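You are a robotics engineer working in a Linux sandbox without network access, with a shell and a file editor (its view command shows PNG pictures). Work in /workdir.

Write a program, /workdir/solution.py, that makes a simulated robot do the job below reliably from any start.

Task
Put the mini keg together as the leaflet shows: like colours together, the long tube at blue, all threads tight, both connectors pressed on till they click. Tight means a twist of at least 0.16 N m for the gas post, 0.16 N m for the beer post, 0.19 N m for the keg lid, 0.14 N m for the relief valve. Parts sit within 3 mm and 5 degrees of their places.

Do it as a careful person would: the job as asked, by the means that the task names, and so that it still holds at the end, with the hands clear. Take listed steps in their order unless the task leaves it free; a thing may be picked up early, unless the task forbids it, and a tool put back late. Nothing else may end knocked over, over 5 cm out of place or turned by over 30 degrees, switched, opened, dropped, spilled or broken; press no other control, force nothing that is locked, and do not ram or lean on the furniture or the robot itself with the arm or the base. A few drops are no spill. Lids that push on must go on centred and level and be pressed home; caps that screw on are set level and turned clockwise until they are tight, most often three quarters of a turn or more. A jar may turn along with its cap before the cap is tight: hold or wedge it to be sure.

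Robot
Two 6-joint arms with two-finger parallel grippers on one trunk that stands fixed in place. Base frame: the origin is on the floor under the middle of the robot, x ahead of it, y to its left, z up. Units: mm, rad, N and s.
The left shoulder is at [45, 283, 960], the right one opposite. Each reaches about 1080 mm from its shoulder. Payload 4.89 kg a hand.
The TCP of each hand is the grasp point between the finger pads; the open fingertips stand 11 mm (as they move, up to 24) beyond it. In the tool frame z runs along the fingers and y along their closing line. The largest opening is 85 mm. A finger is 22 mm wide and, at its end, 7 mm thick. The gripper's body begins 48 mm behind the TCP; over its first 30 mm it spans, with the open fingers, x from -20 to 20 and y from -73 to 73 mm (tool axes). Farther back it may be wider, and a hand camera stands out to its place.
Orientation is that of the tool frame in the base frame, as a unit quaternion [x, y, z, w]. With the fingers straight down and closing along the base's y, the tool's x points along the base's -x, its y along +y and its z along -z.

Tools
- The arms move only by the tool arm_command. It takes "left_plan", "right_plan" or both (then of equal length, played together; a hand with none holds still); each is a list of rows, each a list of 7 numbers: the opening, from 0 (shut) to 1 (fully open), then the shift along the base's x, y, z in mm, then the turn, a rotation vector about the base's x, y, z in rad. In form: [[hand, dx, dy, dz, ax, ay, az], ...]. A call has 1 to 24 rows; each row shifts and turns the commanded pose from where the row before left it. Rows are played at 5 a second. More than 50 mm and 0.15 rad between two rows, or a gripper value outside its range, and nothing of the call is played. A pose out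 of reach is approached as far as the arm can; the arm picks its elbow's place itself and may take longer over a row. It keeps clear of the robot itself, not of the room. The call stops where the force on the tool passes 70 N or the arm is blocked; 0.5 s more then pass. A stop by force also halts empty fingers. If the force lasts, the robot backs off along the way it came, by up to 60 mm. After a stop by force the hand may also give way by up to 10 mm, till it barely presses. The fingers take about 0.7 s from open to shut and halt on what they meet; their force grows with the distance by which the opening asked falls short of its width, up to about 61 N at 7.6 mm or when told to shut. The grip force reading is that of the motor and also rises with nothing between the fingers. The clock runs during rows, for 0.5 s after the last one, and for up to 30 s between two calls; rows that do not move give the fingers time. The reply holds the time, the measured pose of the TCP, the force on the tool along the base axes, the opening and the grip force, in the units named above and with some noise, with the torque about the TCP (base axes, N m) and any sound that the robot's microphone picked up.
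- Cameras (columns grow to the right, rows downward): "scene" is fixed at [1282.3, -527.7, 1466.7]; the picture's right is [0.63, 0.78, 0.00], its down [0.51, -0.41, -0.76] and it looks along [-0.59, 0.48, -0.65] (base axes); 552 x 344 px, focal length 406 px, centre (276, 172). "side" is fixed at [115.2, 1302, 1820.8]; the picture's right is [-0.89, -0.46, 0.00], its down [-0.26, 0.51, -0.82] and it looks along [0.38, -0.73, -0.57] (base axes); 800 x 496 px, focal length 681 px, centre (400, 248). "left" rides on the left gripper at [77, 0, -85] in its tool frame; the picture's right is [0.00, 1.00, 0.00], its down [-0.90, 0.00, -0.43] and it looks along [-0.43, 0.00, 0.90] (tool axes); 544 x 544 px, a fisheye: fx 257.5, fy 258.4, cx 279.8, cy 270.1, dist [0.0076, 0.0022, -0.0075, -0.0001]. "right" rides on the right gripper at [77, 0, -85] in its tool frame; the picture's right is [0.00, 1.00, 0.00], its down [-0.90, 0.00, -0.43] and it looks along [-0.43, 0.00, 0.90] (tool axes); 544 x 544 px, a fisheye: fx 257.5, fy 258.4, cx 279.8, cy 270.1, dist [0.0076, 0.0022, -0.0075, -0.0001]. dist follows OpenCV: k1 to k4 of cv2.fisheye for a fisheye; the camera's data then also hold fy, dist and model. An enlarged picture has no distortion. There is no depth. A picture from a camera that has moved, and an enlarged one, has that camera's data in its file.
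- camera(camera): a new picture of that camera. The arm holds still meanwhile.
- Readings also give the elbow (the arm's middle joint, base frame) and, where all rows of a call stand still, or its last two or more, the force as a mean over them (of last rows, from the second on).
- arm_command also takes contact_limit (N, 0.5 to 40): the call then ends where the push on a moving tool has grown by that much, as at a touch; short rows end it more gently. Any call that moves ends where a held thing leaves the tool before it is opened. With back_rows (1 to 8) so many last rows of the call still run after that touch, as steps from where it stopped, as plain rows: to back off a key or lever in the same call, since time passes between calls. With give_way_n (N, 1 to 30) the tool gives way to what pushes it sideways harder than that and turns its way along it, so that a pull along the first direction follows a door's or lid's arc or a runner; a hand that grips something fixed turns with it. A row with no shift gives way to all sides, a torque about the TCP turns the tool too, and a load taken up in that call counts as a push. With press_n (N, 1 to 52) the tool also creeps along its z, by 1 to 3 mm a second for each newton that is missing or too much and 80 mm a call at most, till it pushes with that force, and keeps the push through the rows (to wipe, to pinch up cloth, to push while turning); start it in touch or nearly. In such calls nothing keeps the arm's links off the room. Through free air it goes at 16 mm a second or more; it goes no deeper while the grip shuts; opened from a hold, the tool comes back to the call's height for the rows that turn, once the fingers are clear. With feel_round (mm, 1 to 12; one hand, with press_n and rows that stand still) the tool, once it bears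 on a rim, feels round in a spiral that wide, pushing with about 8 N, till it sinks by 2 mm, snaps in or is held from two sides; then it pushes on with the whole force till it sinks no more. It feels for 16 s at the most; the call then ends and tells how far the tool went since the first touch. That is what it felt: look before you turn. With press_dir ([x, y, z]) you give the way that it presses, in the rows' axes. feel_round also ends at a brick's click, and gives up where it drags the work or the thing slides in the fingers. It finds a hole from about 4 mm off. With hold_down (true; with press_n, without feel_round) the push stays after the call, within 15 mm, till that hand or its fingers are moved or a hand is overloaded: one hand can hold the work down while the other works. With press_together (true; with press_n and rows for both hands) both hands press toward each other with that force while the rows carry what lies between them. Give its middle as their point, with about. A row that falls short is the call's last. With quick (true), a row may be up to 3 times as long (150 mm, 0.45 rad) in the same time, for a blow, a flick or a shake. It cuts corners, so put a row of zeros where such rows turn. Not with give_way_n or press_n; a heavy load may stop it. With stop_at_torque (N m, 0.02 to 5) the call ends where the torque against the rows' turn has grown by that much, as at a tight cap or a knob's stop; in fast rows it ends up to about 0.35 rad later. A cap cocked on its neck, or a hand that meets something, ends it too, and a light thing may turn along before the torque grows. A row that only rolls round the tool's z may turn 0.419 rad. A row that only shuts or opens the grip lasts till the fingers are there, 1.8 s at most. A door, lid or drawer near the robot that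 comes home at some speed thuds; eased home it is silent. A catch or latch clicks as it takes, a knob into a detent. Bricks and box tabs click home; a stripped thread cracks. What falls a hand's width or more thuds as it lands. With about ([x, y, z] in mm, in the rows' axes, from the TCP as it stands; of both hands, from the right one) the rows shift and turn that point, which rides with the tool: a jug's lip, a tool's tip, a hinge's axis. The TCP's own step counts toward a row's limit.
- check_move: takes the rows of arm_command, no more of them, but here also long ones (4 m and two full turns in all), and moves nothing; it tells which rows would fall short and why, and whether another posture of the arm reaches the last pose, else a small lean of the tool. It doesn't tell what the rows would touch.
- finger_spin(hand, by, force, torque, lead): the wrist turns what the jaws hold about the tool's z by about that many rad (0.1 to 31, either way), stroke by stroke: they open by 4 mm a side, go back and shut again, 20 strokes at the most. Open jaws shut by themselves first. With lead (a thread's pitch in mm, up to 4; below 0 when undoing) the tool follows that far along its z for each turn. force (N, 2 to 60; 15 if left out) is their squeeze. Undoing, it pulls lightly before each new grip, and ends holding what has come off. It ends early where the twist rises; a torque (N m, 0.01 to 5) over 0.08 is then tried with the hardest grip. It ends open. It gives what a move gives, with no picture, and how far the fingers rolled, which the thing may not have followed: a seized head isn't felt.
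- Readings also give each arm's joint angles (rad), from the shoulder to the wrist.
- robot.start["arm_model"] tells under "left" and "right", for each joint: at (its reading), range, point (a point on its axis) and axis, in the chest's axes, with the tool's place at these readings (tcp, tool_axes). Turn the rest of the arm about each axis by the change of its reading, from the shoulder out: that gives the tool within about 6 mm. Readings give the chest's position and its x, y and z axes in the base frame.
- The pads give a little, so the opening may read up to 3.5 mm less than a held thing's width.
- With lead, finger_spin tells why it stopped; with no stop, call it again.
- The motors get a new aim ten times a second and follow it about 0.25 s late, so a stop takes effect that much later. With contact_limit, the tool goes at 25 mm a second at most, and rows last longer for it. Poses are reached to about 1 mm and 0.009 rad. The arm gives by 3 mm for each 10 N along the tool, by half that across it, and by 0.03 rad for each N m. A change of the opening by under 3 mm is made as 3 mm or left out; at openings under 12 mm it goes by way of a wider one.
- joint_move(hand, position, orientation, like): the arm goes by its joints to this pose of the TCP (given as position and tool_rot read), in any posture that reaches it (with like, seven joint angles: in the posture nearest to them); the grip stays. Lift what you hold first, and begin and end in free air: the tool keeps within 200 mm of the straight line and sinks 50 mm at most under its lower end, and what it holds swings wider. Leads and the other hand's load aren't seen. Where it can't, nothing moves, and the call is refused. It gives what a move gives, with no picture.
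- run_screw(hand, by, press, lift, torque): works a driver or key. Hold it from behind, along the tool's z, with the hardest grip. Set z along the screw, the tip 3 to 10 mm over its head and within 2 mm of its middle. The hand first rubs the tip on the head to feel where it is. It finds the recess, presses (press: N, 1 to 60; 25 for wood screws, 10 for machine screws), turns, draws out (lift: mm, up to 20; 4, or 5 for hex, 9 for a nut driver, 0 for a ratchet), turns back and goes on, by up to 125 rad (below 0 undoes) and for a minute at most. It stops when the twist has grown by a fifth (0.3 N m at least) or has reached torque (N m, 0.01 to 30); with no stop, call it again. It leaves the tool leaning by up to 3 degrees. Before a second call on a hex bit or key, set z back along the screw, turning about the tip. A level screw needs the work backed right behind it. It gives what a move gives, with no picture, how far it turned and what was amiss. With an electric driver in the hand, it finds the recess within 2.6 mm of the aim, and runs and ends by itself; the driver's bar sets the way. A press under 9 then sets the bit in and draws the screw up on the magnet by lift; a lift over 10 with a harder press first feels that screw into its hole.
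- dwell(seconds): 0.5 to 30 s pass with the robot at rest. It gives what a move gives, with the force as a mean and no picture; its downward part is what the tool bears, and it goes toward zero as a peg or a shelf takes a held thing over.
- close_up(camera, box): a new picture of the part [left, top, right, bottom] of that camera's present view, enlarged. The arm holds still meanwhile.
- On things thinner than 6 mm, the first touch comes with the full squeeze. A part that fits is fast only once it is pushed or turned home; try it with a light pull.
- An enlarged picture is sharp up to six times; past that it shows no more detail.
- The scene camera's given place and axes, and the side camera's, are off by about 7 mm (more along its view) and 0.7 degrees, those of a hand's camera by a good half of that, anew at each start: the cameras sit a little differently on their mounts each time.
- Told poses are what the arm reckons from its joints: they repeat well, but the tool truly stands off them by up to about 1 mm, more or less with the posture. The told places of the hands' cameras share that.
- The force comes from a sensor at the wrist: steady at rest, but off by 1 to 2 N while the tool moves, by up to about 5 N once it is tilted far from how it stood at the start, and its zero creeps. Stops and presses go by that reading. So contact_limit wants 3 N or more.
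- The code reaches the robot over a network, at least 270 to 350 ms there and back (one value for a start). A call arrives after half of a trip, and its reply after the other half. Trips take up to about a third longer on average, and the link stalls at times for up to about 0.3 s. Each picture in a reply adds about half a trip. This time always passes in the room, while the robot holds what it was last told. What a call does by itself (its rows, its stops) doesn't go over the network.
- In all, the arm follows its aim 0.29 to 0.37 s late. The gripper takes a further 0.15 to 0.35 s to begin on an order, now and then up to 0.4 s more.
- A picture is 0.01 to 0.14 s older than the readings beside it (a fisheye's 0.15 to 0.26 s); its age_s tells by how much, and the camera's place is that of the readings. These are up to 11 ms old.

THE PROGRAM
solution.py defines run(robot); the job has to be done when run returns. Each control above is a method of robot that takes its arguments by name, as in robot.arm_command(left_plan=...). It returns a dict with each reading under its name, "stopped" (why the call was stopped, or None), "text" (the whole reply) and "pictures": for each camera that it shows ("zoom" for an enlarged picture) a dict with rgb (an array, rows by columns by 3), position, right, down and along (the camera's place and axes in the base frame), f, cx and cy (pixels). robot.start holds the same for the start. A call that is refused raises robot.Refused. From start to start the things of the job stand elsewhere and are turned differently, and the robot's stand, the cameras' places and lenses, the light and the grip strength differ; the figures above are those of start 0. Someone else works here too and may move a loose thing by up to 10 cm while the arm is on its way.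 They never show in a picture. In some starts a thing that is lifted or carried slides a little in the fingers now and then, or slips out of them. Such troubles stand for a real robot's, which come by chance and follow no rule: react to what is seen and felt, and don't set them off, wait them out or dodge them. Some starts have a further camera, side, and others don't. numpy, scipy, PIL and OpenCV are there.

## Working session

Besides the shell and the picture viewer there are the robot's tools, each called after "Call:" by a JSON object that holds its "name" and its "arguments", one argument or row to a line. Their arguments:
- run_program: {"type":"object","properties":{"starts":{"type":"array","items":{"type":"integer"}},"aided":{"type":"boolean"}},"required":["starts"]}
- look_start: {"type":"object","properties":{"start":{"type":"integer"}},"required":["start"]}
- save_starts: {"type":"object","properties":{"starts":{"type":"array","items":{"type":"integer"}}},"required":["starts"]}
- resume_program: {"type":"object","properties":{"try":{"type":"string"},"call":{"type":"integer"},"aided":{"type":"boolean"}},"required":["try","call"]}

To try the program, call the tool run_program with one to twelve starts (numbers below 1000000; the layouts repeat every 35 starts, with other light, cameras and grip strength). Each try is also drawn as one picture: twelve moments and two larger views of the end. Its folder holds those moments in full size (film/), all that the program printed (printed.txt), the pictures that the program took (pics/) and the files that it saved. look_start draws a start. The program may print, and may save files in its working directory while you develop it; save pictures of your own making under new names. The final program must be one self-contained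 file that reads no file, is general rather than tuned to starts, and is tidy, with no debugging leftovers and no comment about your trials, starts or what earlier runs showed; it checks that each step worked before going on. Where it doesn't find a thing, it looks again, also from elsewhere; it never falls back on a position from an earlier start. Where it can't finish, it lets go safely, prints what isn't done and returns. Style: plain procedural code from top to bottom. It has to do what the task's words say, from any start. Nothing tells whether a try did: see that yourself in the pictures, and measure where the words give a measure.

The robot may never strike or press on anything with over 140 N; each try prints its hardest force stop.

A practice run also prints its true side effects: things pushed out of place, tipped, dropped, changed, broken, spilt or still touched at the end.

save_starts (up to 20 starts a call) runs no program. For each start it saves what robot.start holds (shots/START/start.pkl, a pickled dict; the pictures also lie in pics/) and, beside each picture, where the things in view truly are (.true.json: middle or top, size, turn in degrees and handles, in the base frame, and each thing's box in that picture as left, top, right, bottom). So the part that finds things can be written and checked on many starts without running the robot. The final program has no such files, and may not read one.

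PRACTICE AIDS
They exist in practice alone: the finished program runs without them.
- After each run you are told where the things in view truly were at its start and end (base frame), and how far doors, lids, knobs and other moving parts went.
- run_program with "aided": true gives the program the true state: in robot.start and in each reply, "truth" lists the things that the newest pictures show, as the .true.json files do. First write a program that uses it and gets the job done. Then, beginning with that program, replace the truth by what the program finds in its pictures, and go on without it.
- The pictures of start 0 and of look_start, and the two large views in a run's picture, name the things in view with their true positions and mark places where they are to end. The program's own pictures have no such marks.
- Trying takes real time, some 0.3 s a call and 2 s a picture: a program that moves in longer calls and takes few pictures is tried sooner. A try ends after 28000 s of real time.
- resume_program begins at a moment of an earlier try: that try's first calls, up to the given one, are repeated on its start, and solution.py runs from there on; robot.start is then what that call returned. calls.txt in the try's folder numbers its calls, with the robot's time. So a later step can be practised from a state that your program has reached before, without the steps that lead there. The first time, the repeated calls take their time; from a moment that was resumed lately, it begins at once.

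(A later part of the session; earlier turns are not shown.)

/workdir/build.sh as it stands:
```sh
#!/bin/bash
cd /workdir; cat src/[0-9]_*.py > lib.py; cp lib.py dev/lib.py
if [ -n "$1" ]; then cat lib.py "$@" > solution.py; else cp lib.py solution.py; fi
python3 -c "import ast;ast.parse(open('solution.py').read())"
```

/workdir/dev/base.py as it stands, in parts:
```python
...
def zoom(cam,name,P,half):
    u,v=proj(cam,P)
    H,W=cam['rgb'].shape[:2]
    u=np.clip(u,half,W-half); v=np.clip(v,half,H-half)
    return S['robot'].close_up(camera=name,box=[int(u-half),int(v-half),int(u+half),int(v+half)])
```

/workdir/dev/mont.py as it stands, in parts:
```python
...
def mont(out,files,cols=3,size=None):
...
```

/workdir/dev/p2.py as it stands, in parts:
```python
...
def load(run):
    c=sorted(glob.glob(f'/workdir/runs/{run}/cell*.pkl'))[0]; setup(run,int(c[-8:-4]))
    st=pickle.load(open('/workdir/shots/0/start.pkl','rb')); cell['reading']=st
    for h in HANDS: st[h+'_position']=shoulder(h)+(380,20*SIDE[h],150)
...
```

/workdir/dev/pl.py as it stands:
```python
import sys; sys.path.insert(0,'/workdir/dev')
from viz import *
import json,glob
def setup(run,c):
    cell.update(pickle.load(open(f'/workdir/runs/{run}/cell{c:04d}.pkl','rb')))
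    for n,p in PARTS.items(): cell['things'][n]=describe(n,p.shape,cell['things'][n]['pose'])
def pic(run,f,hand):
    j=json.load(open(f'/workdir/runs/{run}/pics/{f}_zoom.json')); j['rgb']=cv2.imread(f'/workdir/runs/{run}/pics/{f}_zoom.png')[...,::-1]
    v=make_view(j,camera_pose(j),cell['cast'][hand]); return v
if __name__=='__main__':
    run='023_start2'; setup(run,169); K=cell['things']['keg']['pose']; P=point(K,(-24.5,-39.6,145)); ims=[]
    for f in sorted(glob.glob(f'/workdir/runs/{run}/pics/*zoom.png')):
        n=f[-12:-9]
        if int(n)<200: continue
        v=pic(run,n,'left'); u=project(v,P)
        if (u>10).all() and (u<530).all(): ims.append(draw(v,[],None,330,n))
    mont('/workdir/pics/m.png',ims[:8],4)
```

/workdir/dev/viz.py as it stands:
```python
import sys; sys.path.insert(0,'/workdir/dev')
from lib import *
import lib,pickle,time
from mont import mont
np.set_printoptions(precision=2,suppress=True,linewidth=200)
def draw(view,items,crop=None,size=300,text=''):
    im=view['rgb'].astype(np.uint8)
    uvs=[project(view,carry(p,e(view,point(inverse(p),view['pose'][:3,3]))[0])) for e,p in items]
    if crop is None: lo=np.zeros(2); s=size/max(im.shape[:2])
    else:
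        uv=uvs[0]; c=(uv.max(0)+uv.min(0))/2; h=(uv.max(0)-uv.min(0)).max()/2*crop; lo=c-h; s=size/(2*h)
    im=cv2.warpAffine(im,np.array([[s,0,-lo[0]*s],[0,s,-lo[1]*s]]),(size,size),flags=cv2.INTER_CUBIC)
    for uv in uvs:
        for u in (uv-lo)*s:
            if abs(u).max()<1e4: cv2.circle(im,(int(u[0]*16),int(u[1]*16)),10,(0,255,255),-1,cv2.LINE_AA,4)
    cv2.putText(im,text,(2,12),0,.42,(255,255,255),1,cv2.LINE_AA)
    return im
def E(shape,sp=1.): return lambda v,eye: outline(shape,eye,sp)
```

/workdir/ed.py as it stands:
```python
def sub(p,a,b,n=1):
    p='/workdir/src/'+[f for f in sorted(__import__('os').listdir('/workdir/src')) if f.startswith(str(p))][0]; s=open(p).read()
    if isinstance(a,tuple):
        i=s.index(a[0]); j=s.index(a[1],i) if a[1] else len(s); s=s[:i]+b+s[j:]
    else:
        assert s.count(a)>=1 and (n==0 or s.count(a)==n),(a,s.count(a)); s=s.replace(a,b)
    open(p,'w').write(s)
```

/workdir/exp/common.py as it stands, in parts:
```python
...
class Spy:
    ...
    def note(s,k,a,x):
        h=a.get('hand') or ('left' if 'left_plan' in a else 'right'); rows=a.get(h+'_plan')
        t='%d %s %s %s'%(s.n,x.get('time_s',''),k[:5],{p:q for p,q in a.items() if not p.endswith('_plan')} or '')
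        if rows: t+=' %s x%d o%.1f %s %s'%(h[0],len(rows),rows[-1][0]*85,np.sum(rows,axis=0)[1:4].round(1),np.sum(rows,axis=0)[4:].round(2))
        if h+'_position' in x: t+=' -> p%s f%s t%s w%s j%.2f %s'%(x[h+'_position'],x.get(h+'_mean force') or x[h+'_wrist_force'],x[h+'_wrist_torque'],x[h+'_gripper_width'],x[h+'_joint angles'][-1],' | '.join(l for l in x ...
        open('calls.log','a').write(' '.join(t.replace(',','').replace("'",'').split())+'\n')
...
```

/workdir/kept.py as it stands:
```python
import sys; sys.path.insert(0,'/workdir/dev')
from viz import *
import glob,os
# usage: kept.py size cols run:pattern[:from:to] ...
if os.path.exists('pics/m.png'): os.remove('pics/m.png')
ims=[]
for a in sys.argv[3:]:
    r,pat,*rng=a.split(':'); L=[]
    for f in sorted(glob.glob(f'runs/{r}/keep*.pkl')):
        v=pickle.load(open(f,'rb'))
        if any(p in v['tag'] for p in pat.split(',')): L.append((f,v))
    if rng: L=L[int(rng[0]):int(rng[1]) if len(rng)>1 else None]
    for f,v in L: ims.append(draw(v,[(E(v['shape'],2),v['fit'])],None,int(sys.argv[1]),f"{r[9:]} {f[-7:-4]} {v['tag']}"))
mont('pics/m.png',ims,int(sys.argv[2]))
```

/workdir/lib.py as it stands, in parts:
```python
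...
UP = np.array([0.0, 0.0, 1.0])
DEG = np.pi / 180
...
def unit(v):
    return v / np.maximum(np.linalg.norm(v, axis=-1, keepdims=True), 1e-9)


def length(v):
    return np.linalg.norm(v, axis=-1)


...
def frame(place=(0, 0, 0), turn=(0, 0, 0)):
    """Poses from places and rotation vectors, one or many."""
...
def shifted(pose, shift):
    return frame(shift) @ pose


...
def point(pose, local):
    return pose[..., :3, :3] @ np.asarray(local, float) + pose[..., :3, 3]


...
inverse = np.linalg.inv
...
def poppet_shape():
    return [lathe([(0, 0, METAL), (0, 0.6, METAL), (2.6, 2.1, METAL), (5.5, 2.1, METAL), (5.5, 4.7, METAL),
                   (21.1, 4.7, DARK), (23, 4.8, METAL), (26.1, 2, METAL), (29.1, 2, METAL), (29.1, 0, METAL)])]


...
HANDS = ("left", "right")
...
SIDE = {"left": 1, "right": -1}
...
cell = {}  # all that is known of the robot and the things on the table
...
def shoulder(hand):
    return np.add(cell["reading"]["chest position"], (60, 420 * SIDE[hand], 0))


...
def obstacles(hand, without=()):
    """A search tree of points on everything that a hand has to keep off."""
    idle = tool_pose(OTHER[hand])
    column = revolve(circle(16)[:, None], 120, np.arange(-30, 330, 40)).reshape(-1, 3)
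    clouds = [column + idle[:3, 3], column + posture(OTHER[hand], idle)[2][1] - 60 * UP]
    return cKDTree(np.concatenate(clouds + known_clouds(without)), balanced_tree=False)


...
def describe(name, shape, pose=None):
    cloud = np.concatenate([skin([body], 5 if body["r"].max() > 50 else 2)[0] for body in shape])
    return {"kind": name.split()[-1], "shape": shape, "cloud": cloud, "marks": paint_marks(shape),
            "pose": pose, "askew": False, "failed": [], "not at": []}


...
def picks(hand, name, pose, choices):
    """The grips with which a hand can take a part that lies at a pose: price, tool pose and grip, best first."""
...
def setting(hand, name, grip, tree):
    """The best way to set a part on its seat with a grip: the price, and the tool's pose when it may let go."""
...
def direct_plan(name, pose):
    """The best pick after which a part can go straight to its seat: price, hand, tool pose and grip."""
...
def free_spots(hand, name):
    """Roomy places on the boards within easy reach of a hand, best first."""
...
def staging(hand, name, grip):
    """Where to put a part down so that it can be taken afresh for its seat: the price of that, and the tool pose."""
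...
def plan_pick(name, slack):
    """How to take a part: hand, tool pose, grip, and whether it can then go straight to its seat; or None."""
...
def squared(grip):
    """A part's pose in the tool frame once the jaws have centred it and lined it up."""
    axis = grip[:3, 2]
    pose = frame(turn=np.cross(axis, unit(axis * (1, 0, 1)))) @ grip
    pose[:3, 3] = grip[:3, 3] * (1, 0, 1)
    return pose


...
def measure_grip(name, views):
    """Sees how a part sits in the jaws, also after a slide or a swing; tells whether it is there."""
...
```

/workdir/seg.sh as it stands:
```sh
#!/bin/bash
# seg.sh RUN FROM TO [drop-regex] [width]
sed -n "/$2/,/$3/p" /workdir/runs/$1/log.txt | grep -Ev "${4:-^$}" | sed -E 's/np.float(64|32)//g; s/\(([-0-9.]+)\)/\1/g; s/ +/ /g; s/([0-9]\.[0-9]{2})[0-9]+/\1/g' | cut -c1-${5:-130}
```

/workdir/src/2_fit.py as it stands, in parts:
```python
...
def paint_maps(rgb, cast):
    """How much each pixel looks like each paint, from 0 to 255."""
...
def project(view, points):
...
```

```bash
cd /workdir && sed -i "s/'joints allow' not in l/'joints allow' not in l and 'stops so far' not in l/" exp/common.py; sed -n '156,175p' runs/031_start34/calls.log | grep -v close | cut -c1-140; ls runs/031_start34/pics | wc -l; export OMP_NUM_THREADS=1; cat > dev/at.py <<'E'
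# at.py RUN x y z FROM TO [size cols max]: zoom pictures that show a place
from pl import *
import os
run=sys.argv[1]; P=np.array(sys.argv[2:5],float); lo,hi=map(int,sys.argv[5:7]); size,cols,most=map(int,(sys.argv[7:] or (260,5,10)))
cell['cast']={'left':(0,0)}; L=[]
for f in sorted(glob.glob(f'/workdir/runs/{run}/pics/*zoom.png')):
    n=os.path.basename(f).split('_')[0]
    if not lo<=int(n)<=hi: continue
    v=pic(run,n,'left'); u=project(v,P)
    if (u>10).all() and (u<530).all(): L.append((v,n))
print([n for _,n in L]); L=[L[int(i)] for i in np.unique(np.linspace(0,len(L)-1,most).round())]
if os.path.exists('/workdir/pics/m.png'): os.remove('/workdir/pics/m.png')
mont('/workdir/pics/m.png',[draw(v,[],None,size,n) for v,n in L],cols)
E
python3 dev/at.py 031_start34 752 250 760 100 450
```

```text
156 348.4 arm_c l x2 o19.4 [-0.3 0.5 -4.7] [0. 0. 0.] -> p[928.8 269.4 768.3] f[0.0 -1.0 1.8] t[-0.02 0.01 0.09] w19.1 j1.30
157 349.8 arm_c l x2 o19.4 [-0.4 -0.5 0. ] [0. 0. 0.] -> p[927.7 268.5 768.5] f[0.4 0.3 1.6] t[-0.09 0.05 0.08] w19.1 j1.31
158 351.1 arm_c l x2 o19.4 [ 0.7 0.4 -0.2] [0. 0. 0.] -> p[928.5 268.9 768.4] f[-0.4 -1.6 3.1] t[-0.08 0.09 0.11] w19.1 j1.31
159 353.1 arm_c l x3 o0.4 [0. 0. 0.] [0. 0. 0.] -> p[928.5 268.9 768.4] f[0.58 -0.4 1.25] t[-0.08 0.11 0.1] w9.2 j1.31
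160 355.6 arm_c l x8 o0.4 [ 0. 0. 50.] [0. 0. 0.] -> p[928.5 268.9 818.0] f[0.0 -0.64 0.95] t[-0.01 0.03 0.05] w9.2 j1.31
162 361.6 arm_c l x17 o0.4 [-172.5 5.3 -10.6] [-0.09 -0.06 -1.47] -> p[755.8 273.7 807.0] f[-0.2 -0.4 1.4] t[0.03 0.1 0.09] w9.2 j-0.26
163 364.0 arm_c {contact_limit: 5} l x7 o0.4 [ 0. 0. -26.] [0. 0. 0.] -> p[756.1 273.5 781.3] f[-0.6 -1.0 1.4] t[0.1 0.04 0.1] w9.2 j-0.26
164 366.9 arm_c {contact_limit: 3} l x12 o0.4 [ 0. 0. -8.] [0. 0. 0.] -> p[755.8 273.5 777.0] f[-0.8 -1.4 1.9] t[0.16 -0.02 0.14] w9.2 j-0.2
165 368.8 arm_c l x3 o12.6 [0. 0. 0.] [0. 0. 0.] -> p[755.7 273.5 777.0] f[-1.07 -1.28 1.27] t[0.13 -0.06 0.14] w12.9 j-0.26
166 370.8 arm_c l x3 o19.4 [0. 0. 0.] [0. 0. 0.] -> p[755.7 273.5 777.0] f[-1.11 -1.26 1.26] t[0.14 -0.06 0.14] w19.6 j-0.26
167 372.7 arm_c l x5 o19.4 [ 0. 0. 45.] [0. 0. 0.] -> p[755.6 273.5 821.6] f[-0.2 -0.8 0.3] t[0.06 0.03 0.07] w19.6 j-0.26
168 374.7 arm_c l x5 o19.4 [ 6.7 -4.5 32. ] [ 0.11 0.37 -0.09] -> p[762.6 269.1 853.8] f[-0.17 -0.3 0.08] t[0.05 0.02 0.03] w19.6 j-0.33
170 379.2 arm_c l x15 o19.4 [ 5.2 -45.4 -15.2] [ 0.19 0.61 -1.62] -> p[767.2 223.9 838.2] f[0.43 0.47 0.31] t[-0.05 0.01 0.07] w19.6 j-1.77
172 383.1 arm_c l x3 o19.4 [0. 0. 0.] [0. 0. 0.] -> p[767.2 223.9 838.3] f[0.72 0.52 -0.02] t[-0.04 0.05 0.09] w19.6 j-1.76
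173 387.9 arm_c l x19 o19.4 [-41.4 57.7 -18.4] [-0.77 -1.03 1.62] -> p[726.6 282.1 820.0] f[-0.69 -1.38 1.14] t[0.16 0.06 0.19] w19.6 j-0.28
175 391.5 arm_c {contact_limit: 8} l x9 o19.4 [ 10.5 -3.7 -38.9] [ 0. -0. -0.] -> p[736.9 278.8 785.0] f[-0.4 -0.5 2.5] t[0.1 0.15 0.16] w19
344
['204', '206', '209', '214', '216', '219', '224', '226', '230', '234', '236', '240', '244', '246', '250', '260', '262', '265', '267', '298', '301', '305', '387', '389', '416', '418', '422', '424', '427', '430', '435', '437', '440', '444', '447', '450']
```

View /workdir/pics/m.png

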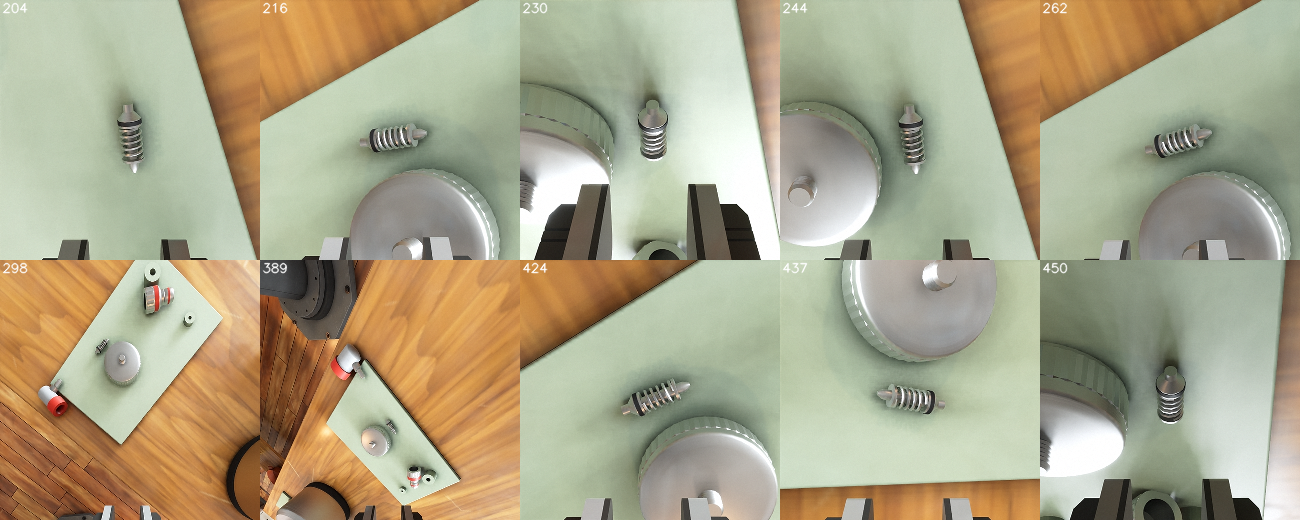

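```bash
cd /workdir && export OMP_NUM_THREADS=1 OPENBLAS_NUM_THREADS=1; ls runs/031_start31/cell* | tail -1; cat > dev/p3.py <<'E'
from pl import *
run,n=sys.argv[1:3]
setup(run,int(sys.argv[3]) if sys.argv[3:] else int(sorted(glob.glob(f'/workdir/runs/{run}/cell*'))[-1][-8:-4]))
st=pickle.load(open('/workdir/shots/23/start.pkl','rb')); cell['reading']=st
for h in HANDS: st[h+'_position']=shoulder(h)+(380,20*SIDE[h],150)
th=cell['things'][n]
for k in range(4):
    h,tool,g,direct=plan_pick(n,10)
    print(h,g['tilt']/DEG,direct,direct_plan(n,th['pose'])[0], th['pose'][:3,3], th['pose'][:3,2])
    if k==0: print({hh:{round(x['tilt']/DEG):float(round(setting(hh,n,x,obstacles(hh,[n]))[0],1)) for x in th['grips'] if -20<x['tilt']/DEG<85} for hh in HANDS})
    print('  picks',{round(x['tilt']/DEG):float(round(p,1)) for p,_,x in picks(h,n,th['pose'],th['grips'])[::-1]})
    if direct: break
    gg=dict(g,pose=inverse(tool)@th['pose'])
    p,t=staging(h,n,gg); th['pose']=shifted(t@gg['pose'],-0.5*UP); print('  staged',p,np.round(list(free_spots(h,n)))[:,:2].tolist())
E
time python3 dev/p3.py 031_start31 'beer connector'
```

```text
runs/031_start31/cell0571.pkl
right 150.0 False inf [ 300.   -629.85  766.59] [-0.99  0.02 -0.17]
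{'left': {0: inf, 15: inf, 30: inf, 45: inf, 55: inf, 62: inf, 70: inf, 80: inf, -15: inf}, 'right': {0: 0.3, 15: 0.5, 30: 0.6, 45: 0.8, 55: 0.9, 62: 1.0, 70: 1.3, 80: 2.4, -15: 2.5}}
  picks {-120: 1.7, 120: 1.6, -135: 1.3, 150: 1.3, 135: 1.3, -105: 1.7, 105: 1.6, -90: 2.4, 90: 2.4}
  staged 3.5537667297798055 [[318.0, -643.0], [362.0, -602.0], [349.0, -676.0], [378.0, -648.0]]
right 70.0 True 3.5537667297798055 [ 338.61 -645.3   770.74] [-1. -0. -0.]
  picks {-90: 1.4, 90: 1.4, -120: 1.4, 120: 1.3, 150: 1.7, -105: 1.3, 105: 1.3, 70: 2.1, -135: 1.4, 135: 1.3, -75: 1.6, 80: 1.5}
real	0m23.603s
user	0m23.409s
sys	0m0.088s
```

```bash
cd /workdir && f() { grep -B$3 -A$4 -E "$2" runs/031_start$1/log.txt | grep -v "HELD\|still" | sed -E 's/np.float(64|32)//g; s/\(([-0-9.]+)\)/\1/g; s/ +/ /g; s/([0-9]\.[0-9])[0-9]+/\1/g' | cut -c1-100; }; echo 24; f 24 "TAKE FAILED" 4 4; echo 26; f 26 "SET FAILED" 1 0; echo 29; f 29 "FAILED" 2 3; echo 31; f 31 "SET FAILED" 1 0; echo 32; f 32 "NOT SEEN" 10 4
```

```text
24
 inspect beer post [0.3, 0.0] 0.4 [ 820.8 -412.5 755.4] -0.6
 plan right 62 27.4 0.6 True
 gripped beer post 27.3 [0.1, -1.0, -2.8] [-0.7 0.2 0.3 ]
 TAKE FAILED
 DROPPED
 on seat beer poppet 0.3 [0.0 0.0 0.4 ] 0.3 [ 0.1 0.3 11.6] 0.2 0.1
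 TRUE poppet2 [ 45.2 -35.3 166. ] 0 118.0 [11. 41.] keg [783.0, 39.0, 817.0] 45.0 call 276
beer post 276 618.9
26
 setting inf 83.3
 SET FAILED
 setting inf 83.3
 SET FAILED
29
 lowered beer poppet True 10.7 [-1.0 -0.5 14.2 ] 0.3
 lowered beer poppet True 10.7 [-0.1 0.0 13.9] 0.7
 SET FAILED
 setting 3.7 55.5
 in hand beer poppet 0.2 0.2 [-0.0 0.2 -0.1] [ 0.1 -0.9 0.1] -1.0
--
 lowered beer poppet True 10.7 [-0.9 -0.6 13.9] 0.5
 lowered beer poppet True 10.7 [-0.3 -0.1 14.0] 0.4
 SET FAILED
 DROPPED
beer poppet 301 620.1
 inspect beer poppet [0.2, 0.0] 0.3 [ 647. -151.7 745.3] 0.5
--
 gripped gas connector 30.8 [0.4, 2.5, -0.7] [-0.1 -0.0 0.0]
 TAKE FAILED
 DROPPED
gas connector 658 1581.7
 inspect gas connector [0.3] 0.3 [786.3 255.9 763.0] -0.7
31
 setting inf 82.2
 SET FAILED
 setting inf 82.2
 SET FAILED
32
 setting 2.7 73.9
 in hand beer poppet 0.2 0.2 [ 0.1 -0.0 1.0] [-0.0 3.4 -0.2] 3.7
 setting 2.4 70.4
 in hand beer poppet 0.2 0.2 [-0.0 0.0 -0.0] [-0.1 0.0 -0.2] 0.7
 keg 0.3 [ 1.0 0.5 -0.1]
 lowered beer poppet True 10.2 [ 0.8 -0.4 12.6] 0.4
 on seat beer poppet 0.3 [-0.0 -0.3 -0.0] 0.1 [ 2.0 0.9 16.1] 25.8 -127.2
 TRUE poppet2 [ 29.2 -64.7 145. ] 90 67.0 [-1. 11.] keg [793.0, -31.0, 817.0] 105.0 call 263
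 NOT SEEN beer poppet
beer poppet 263 574.1
 inspect beer poppet [0.2, 0.0, 0.0] 0.4 [847.3 13.7 883.8] -1.0
 plan left -105 9.4 1.1 False
```

```bash
cd /workdir; ./seg.sh 031_start29 '^beer poppet' 'SET FAILED' 'still|HELD' 110 | head -20; grep -n "left the tool" runs/031_start*/calls.log | cut -c1-150; export OMP_NUM_THREADS=1; rm -f pics/m.png; python3 kept.py 300 4 '031_start29:grip beer poppet:0:2' '031_start32:grip beer poppet:1:7'
```

```text
beer poppet 178 389.2
 inspect beer poppet [0.25, 0.0] 0.35 [ 718.05 -218.95 754.91] 1.2
 plan right -90 9.4 0.6 False
 gripped beer poppet 9.1 [-0.3, 0.2, 0.4] [-0.07 -0.32 -0.11]
 in hand beer poppet 0.44 0.44 [-0.22 -0.13 -0.14] [-0. -0.12 -0.06] -0.1
beer poppet 197 440.1
 inspect beer poppet [0.26] 0.33 [ 795.36 -307.97 753.66] -0.2
 plan right 55 9.4 2.8 True
 gripped beer poppet 9.1 [-0.8, 0.6, -0.1] [ 0.58 -0.33 -0.49]
 in hand beer poppet 0.32 0.33 [-0.27 0.07 -0.11] [-0.16 0.45 -0.23] 0.4
 setting 3.4 54.96
 in hand beer poppet 0.3 0.3 [-0.51 -0.11 -0.42] [ 0.21 -0.59 0.3 ] -0.6
 keg 0.28 [0.45 1.35 0.04]
 lowered beer poppet True 10.7 [ 0.29 -0.3 13.97] 0.2
 lowered beer poppet True 10.7 [ 0.94 0.17 14.34] 0.1
 lowered beer poppet True 10.7 [-0.86 0.4 14.08] 0.6
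 lowered beer poppet True 10.7 [ 0.14 -0.95 13.92] 0.1
 lowered beer poppet True 10.7 [ 0.86 0.74 13.97] 0.5
 lowered beer poppet True 10.7 [-1.3 0.38 14.01] 0.6
 lowered beer poppet True 10.7 [ 0.77 -0.39 13.87] 0.3
runs/031_start24/calls.log:270:270 606.1 arm_c r x8 o18.4 [ 0. 0. 50.] [0. 0. 0.] -> p[820.2 -417.3 821.3] f[-0.59 -0.79 -2.19] t[0.03 -0.05 0.03] w16
runs/031_start29/calls.log:301:301 620.1 arm_c r x24 o0.4 [-112.1 -406.2 -44.7] [ 1.75 -0.26 -1.65] -> p[632.3 -140.0 923.8] f[-0.4 -0.2 -0.6] t[0.02 
runs/031_start29/calls.log:658:658 1581.7 arm_c l x8 o22.0 [ 0. 0. 50.] [0. 0. 0.] -> p[796.2 253.8 831.3] f[0.31 2.21 -0.64] t[-0.23 0.15 0.2] w19.6 
```

View /workdir/pics/m.png

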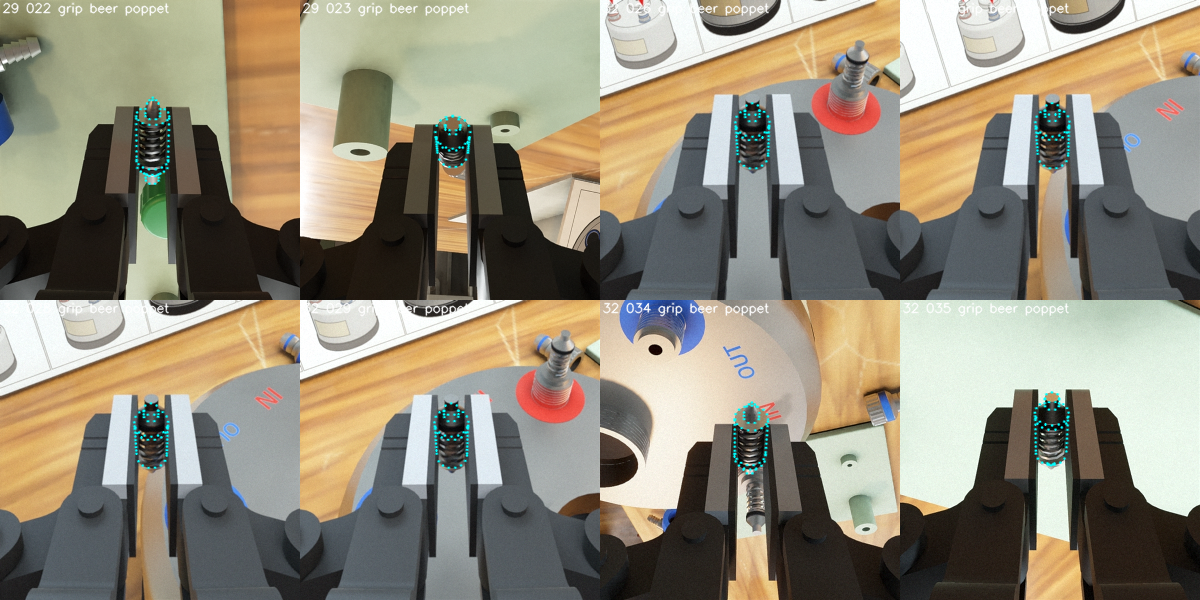

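```bash
cd /workdir && cat > dev/y4.py <<'E'
import glob,re,sys
for d in sorted(glob.glob('/workdir/runs/'+sys.argv[1]+'_start*')):
    out=[];tilt=held=None;prev=''
    for l in open(d+'/log.txt'):
        if l.startswith('  plan'): pl=l.split()[2:5]
        if 'HELD TRUE' in l: held=re.findall(r'-?\d+\.?\d*',l)
        if 'lowered' in l and sys.argv[2] in l and 'lowered' not in prev:
            h=re.findall(r'-?\d+\.?\d*',l); out.append(f"{pl[0]}/{pl[2]} e{(float(held[0])**2+float(held[1])**2)**.5:.1f},{float(held[2]):.1f} t{held[3]} h{float(h[3]):.1f}")
        elif 'lowered' in l and sys.argv[2] in l: out[-1]+='+'
        prev=l
    print(d[-2:],' | '.join(out))
E
python3 dev/y4.py 024 poppet; python3 dev/y4.py 031 poppet; sed -n '219,225p' runs/031_start29/calls.log | cut -c1-150; ./seg.sh 031_start32 '^beer poppet' 'NOT SEEN' 'still' 110 | tail -15 | head -11
```

```text
12 55/2.8 e1.8,-1.1 t1 h12.3 | 55/2.8 e0.5,0.6 t1 h11.0
13 80/0.7 e0.6,-1.3 t3 h12.7 | 80/0.7 e0.8,-0.1 t10 h12.4
14 0/0.8 e0.7,-0.1 t1 h11.3 | 55/2.8 e0.5,-1.0 t1 h12.3
15 55/2.8 e0.3,-0.1 t1 h12.2 | 55/2.8 e0.2,-0.7 t1 h13.0
16 15/0.8 e0.5,0.0 t1 h11.6 | 0/0.8 e0.7,0.6 t1 h11.5
17 55/2.8 e0.2,0.2 t1 h12.0 | 55/2.8 e0.8,-0.4 t2 h12.6
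18 15/0.8 e0.6,0.6 t1 h11.8 | 45/3.0 e0.2,0.1 t1 h12.1
19 15/0.8 e0.5,-0.9 t1 h12.6 | 55/2.8 e0.3,-0.6 t1 h12.2
20 55/2.8 e0.5,-0.8 t1 h12.1 | 55/2.8 e0.6,-0.8 t2 h12.2
21 0/0.8 e1.3,-0.1 t2 h12.2 | 0/0.8 e1.4,0.3 t2 h12.4 | 15/1.4 e0.2,0.3 t1 h11.9
22 45/3.0 e0.5,-0.1 t1 h11.7 | 45/3.0 e1.2,-1.1 t1 h12.5
23 0/0.8 e0.3,-0.7 t0 h12.1
15 55/2.8 e1.4,1.2 t1 h11.9 | 55/2.8 e1.0,-0.2 t1 h12.9
24 0/0.8 e0.8,0.6 t2 h11.5 | 15/0.8 e0.4,-0.4 t1 h11.2
25 55/2.8 e0.6,-0.6 t1 h12.8 | 80/0.7 e1.0,-0.6 t2 h12.5
26 55/2.8 e0.7,-0.3 t1 h12.5 | 80/0.7 e0.7,-1.1 t3 h13.3
27 45/3.0 e0.1,-0.2 t1 h11.9 | 55/2.8 e0.5,0.3 t2 h11.8
28 55/2.8 e0.9,0.3 t1 h11.7 | 55/2.8 e0.9,-0.7 t1 h12.6
29 55/2.8 e0.6,-0.9 t2 h13.2 | 55/2.8 e0.7,-2.3 t1 h14.0+++++++++ | 55/2.8 e0.9,-2.6 t2 h13.9+++++++++ | 45/3.0 e0.6,-0.3 t1 h12.9
30 55/2.8 e0.8,-0.5 t1 h11.5 | 55/2.8 e0.5,-0.6 t1 h11.4
31 55/2.8 e0.8,0.1 t2 h11.2 | 15/0.7 e0.7,0.3 t1 h11.0
32 55/2.8 e0.7,-0.8 t5 h13.6+++ | 80/0.7 e1.2,0.2 t14 h12.6 | 80/0.7 e0.8,-1.1 t3 h13.7++++
33 55/2.8 e0.5,-0.2 t1 h12.7 | 55/2.8 e1.0,-0.4 t1 h12.8
34 
219 484.2 arm_c {contact_limit: 5} r x6 o0.4 [ 0. 0. -18.] [0. 0. 0.] -> p[759.5 95.2 931.3] f[-0.4 1.32 0.96] t[-0.19 0.02 -0.08] w9.1 j2.39
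220 close {camera: right box: [214 262 345 393]}
221 close {camera: right box: [160 298 406 544]}
222 486.8 arm_c r x2 o0.4 [ 0.2 1.8 -4.6] [0. 0. 0.] -> p[759.1 97.5 926.1] f[-0.2 1.5 0.9] t[-0.2 0.03 -0.05] w9.1 j2.40
223 488.1 arm_c r x2 o0.4 [ 0.6 -0.5 0.6] [0. 0. 0.] -> p[759.8 96.8 927.0] f[-0.2 1.5 1.2] t[-0.23 0.04 -0.07] w9.1 j2.39
224 490.6 arm_c {contact_limit: 4} r x8 o0.4 [ 0. 0. -9.6] [0. 0. 0.] -> p[760.0 96.7 920.7] f[-0.7 1.6 1.4] t[-0.17 0.05 -0.03] w9.1 j2.39 stopped in
225 491.8 arm_c r x1 o0.4 [0. 0. 3.] [0. 0. 0.] -> p[760.4 96.6 923.3] f[-2.3 0.0 0.1] t[-0.23 0.1 -0.03] w9.1 j2.39
 keg 0.24 [-0.22 0.32 0.02]
 lowered beer connector True 33.5 [ 0.11 0.12 36.53] 0.6
 on seat beer connector 0.38 [ 0.52 -0.04 0.18] 0.3 [ 0.11 0.01 36.22] 0.4 -140.8
 TRUE beer connector [ 52.17 -42.9 198. ] 1 -141.0 [36. 79.] keg [794.0, -29.0, 817.0] 104.0 call 753
 keg 0.31 [-0.75 -0.7 -0.04]
 pressed 15 False
 pressed 30 True
 on seat beer connector 0.35 [-0.08 0.27 0.47] 0.28 [ 0.03 0.09 23.69] 0.5 0.1
 TRUE beer connector [ 46.1 -25.92 185. ] 0 0.0 [24. 66.] keg [794.0, -29.0, 817.0] 104.0 call 770
DONE beer connector
 move keg [39.97 18.65 0. ] 0.64 right
```

```bash
cd /workdir && g() { grep -B$3 -E "$2" runs/$1/log.txt | grep -E "HELD|in hand|plan|gripped" | sed -E 's/np.float(64|32)//g; s/\(([-0-9.]+)\)/\1/g; s/ +/ /g' | cut -c1-100; }; g 031_start32 'HELD TRUE.*tilt 14 ' 8;  g 024_start13 'HELD TRUE.*tilt 10 ' 8; echo; grep -h -A3 "gripped .* poppet" runs/0{24,31}_start*/log.txt | grep HELD | awk '{print $(NF-1)"/"$NF}' | tr '\n' ' '
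```

```text
 gripped beer poppet 9.2 [-0.4, -1.8, 0.4] [-0.26 -0.15 0.29]
 in hand beer poppet 0.28 0.34 [ 0.89 -0.26 2.5 ] [-0.02 6.34 -0.13] -1.4
 HELD TRUE [ 0.44 -0.71 0.81] tilt 90 80.2
 in hand beer poppet 0.27 0.27 [ 0.14 -0.01 1.02] [-0.08 3.48 -0.29] 3.7
 HELD TRUE [ 1.25 -0.6 0.48] tilt 10 3.4
 in hand beer poppet 0.27 0.25 [-0.04 0.01 -0.04] [-0.1 0.02 -0.29] 0.7
 HELD TRUE [ 1.16 -0.06 0.25] tilt 14 0.2
 plan right 80 9.4 0.7 True
 gripped beer poppet 9.2 [0.1, 1.0, -0.1] [-0.06 0.21 -0.31]
 in hand beer poppet 0.29 0.34 [0.53 0.13 2.32] [-0.01 6.44 -0.05] 1.9
 HELD TRUE [0.09 0.24 0.26] tilt 90 80.1
 in hand beer poppet 0.24 0.25 [-0.53 -0.54 -0.39] [0.15 0.1 0.5 ] 6.5
 HELD TRUE [ 0.42 0.65 -0.07] tilt 10 0.3

90/89.1 90/88.5 90/89.6 90/87.2 90/80.1 1/1.0 90/89.5 90/91.1 90/88.5 90/94.2 90/89.9 90/88.9 0/0.8 0/0.7 90/89.0 90/92.9 90/88.9 90/88.3 0/1.2 90/89.2 58/58.1 90/89.2 90/89.0 90/88.7 1/1.8 0/1.8 90/90.2 90/88.2 90/86.9 90/89.3 90/89.4 90/91.3 90/89.3 1/0.3 90/89.7 90/89.7 90/89.9 90/89.7 90/89.8 90/89.8 90/90.1 90/89.8 90/89.9 90/89.9 90/90.0 90/89.7 90/89.7 90/89.9 90/88.9 0/1.8 0/0.6 90/93.3 90/89.1 90/87.9 90/90.0 90/88.6 90/89.8 90/87.0 90/91.5 90/91.3 90/88.7 90/89.0 90/89.1 90/89.2 90/89.5 90/88.6 90/89.4 90/89.6 90/90.6 90/86.0 90/88.9 1/0.9 90/94.5 90/84.9 90/80.2 90/90.4 90/86.5 90/88.7 90/89.6 90/88.9 89/89.6 
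```

```bash
cd /workdir && export OMP_NUM_THREADS=1 OPENBLAS_NUM_THREADS=1; python3 - <<'E'
import sys; sys.path.insert(0,'/workdir')
from ed import sub
sub(6,'''    spread = np.array([freedom, 0.4, 0.3 * freedom, skew, 0.05 * freedom, skew])''','''    swing = 0.002 if thing["kind"] == "poppet" else 0.05 * freedom
    spread = np.array([freedom, 0.4, DEPTH * freedom, skew, swing, skew])''')
sub(6,'def fit_in_jaws','DEPTH = 0.3\ndef fit_in_jaws')
E
./build.sh exp/common.py; cat > dev/g3.py <<'E'
from pl import *
import re,os,io,contextlib
if not os.path.exists('/tmp/pop.pkl'):
  chains=[]
  for d in sorted(glob.glob('/workdir/runs/024_start*')+glob.glob('/workdir/runs/031_start*')):
    H=[np.array(re.findall(r'-?\d+\.?\d*',b)[:3],float) if 'HELD' in b else None for a,b in (lambda L:zip(L,L[1:]))(open(d+'/log.txt').readlines()) if 'in hand' in a and 'poppet' in a]
    G=[]
    for f in sorted(glob.glob(d+'/keep*.pkl'))[:75]:
        v=pickle.load(open(f,'rb'))
        if v['tag'].startswith('grip') and 'poppet' in v['tag']:
            if G and np.allclose(G[-1][1],v['fit']): G[-1][0].append(f); G[-1][2]=v['tool']
            else: G.append([[f],v['fit'],v['tool']])
    for (fs,fit_,tool),h in zip(G,H):
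        c=None if h is None else point(inverse(tool),point(tool@fit_,(0,0,14.55))+h)
        if len(fs)==1: chains.append([])
        chains[-1].append((fs,c,fit_))
  pickle.dump(chains,open('/tmp/pop.pkl','wb'))
chains=[c for c in pickle.load(open('/tmp/pop.pkl','rb')) if len(c)>1]
lib.keep=lib.held_truth=lambda *a:None
def one(a):
    ch,lib.DEPTH=a; th=describe('gas poppet',poppet_shape()); cell['things']={'p poppet':th}; th['width']=9.4
    for k,(fs,c,old) in enumerate(ch[:2]):
        views=[pickle.load(open(f,'rb')) for f in fs]
        for v in views: v['maps']=paint_maps(v['rgb'],v['cast'])
        if k==0:
            P=views[0]['tool']@views[0]['known']; m=point(P,(0,0,14.55))
            if abs(P[2,2])<.15: P=frame(m,np.cross(P[:3,2],unit(P[:3,2]*(1,1,0))))@frame(-m)@P
            th['grip']=prior=squared(inverse(views[0]['tool'])@P)
        with contextlib.redirect_stdout(io.StringIO()): measure_grip('p poppet',views)
    c=np.mean([x[1] for x in ch[:2] if x[1] is not None],axis=0); tip=c-14.55*prior[:3,2]
    return [((g[:3,3]-tip)@prior[:3,:3])[2] for g in (prior,old,th['grip'])]+[length(((g[:3,3]-tip)@prior[:3,:3])[:2]) for g in (prior,old,th['grip'])]
if __name__=='__main__':
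    import multiprocessing as mp; cv2.setNumThreads(1)
    for depth in map(float,sys.argv[1:]):
        R=np.array(mp.Pool(2).map(one,[(c,depth) for c in chains])); print(depth,len(R),'axial(prior,old,new) lateral(..)\n mean',R.mean(0),'\n std',R.std(0),'\n max',abs(R).max(0),'\n 2nd',np.sort(abs(R),0)[-2])
E
time python3 dev/g3.py 0.3 0.1
```

```text
0.3 48 axial(prior,old,new) lateral(..)
 mean [0.12 0.31 0.24 0.55 0.74 0.54] 
 std [0.5  0.52 0.47 0.33 0.55 0.33] 
 max [1.66 1.43 1.25 1.69 3.19 1.35] 
 2nd [1.3  1.31 1.19 1.33 2.09 1.33]
0.1 48 axial(prior,old,new) lateral(..)
 mean [0.12 0.31 0.27 0.55 0.74 0.54] 
 std [0.5  0.52 0.47 0.33 0.55 0.34] 
 max [1.66 1.43 1.29 1.69 3.19 1.47] 
 2nd [1.3  1.31 1.18 1.33 2.09 1.35]
real	0m16.637s
user	0m27.225s
sys	0m1.658s
```

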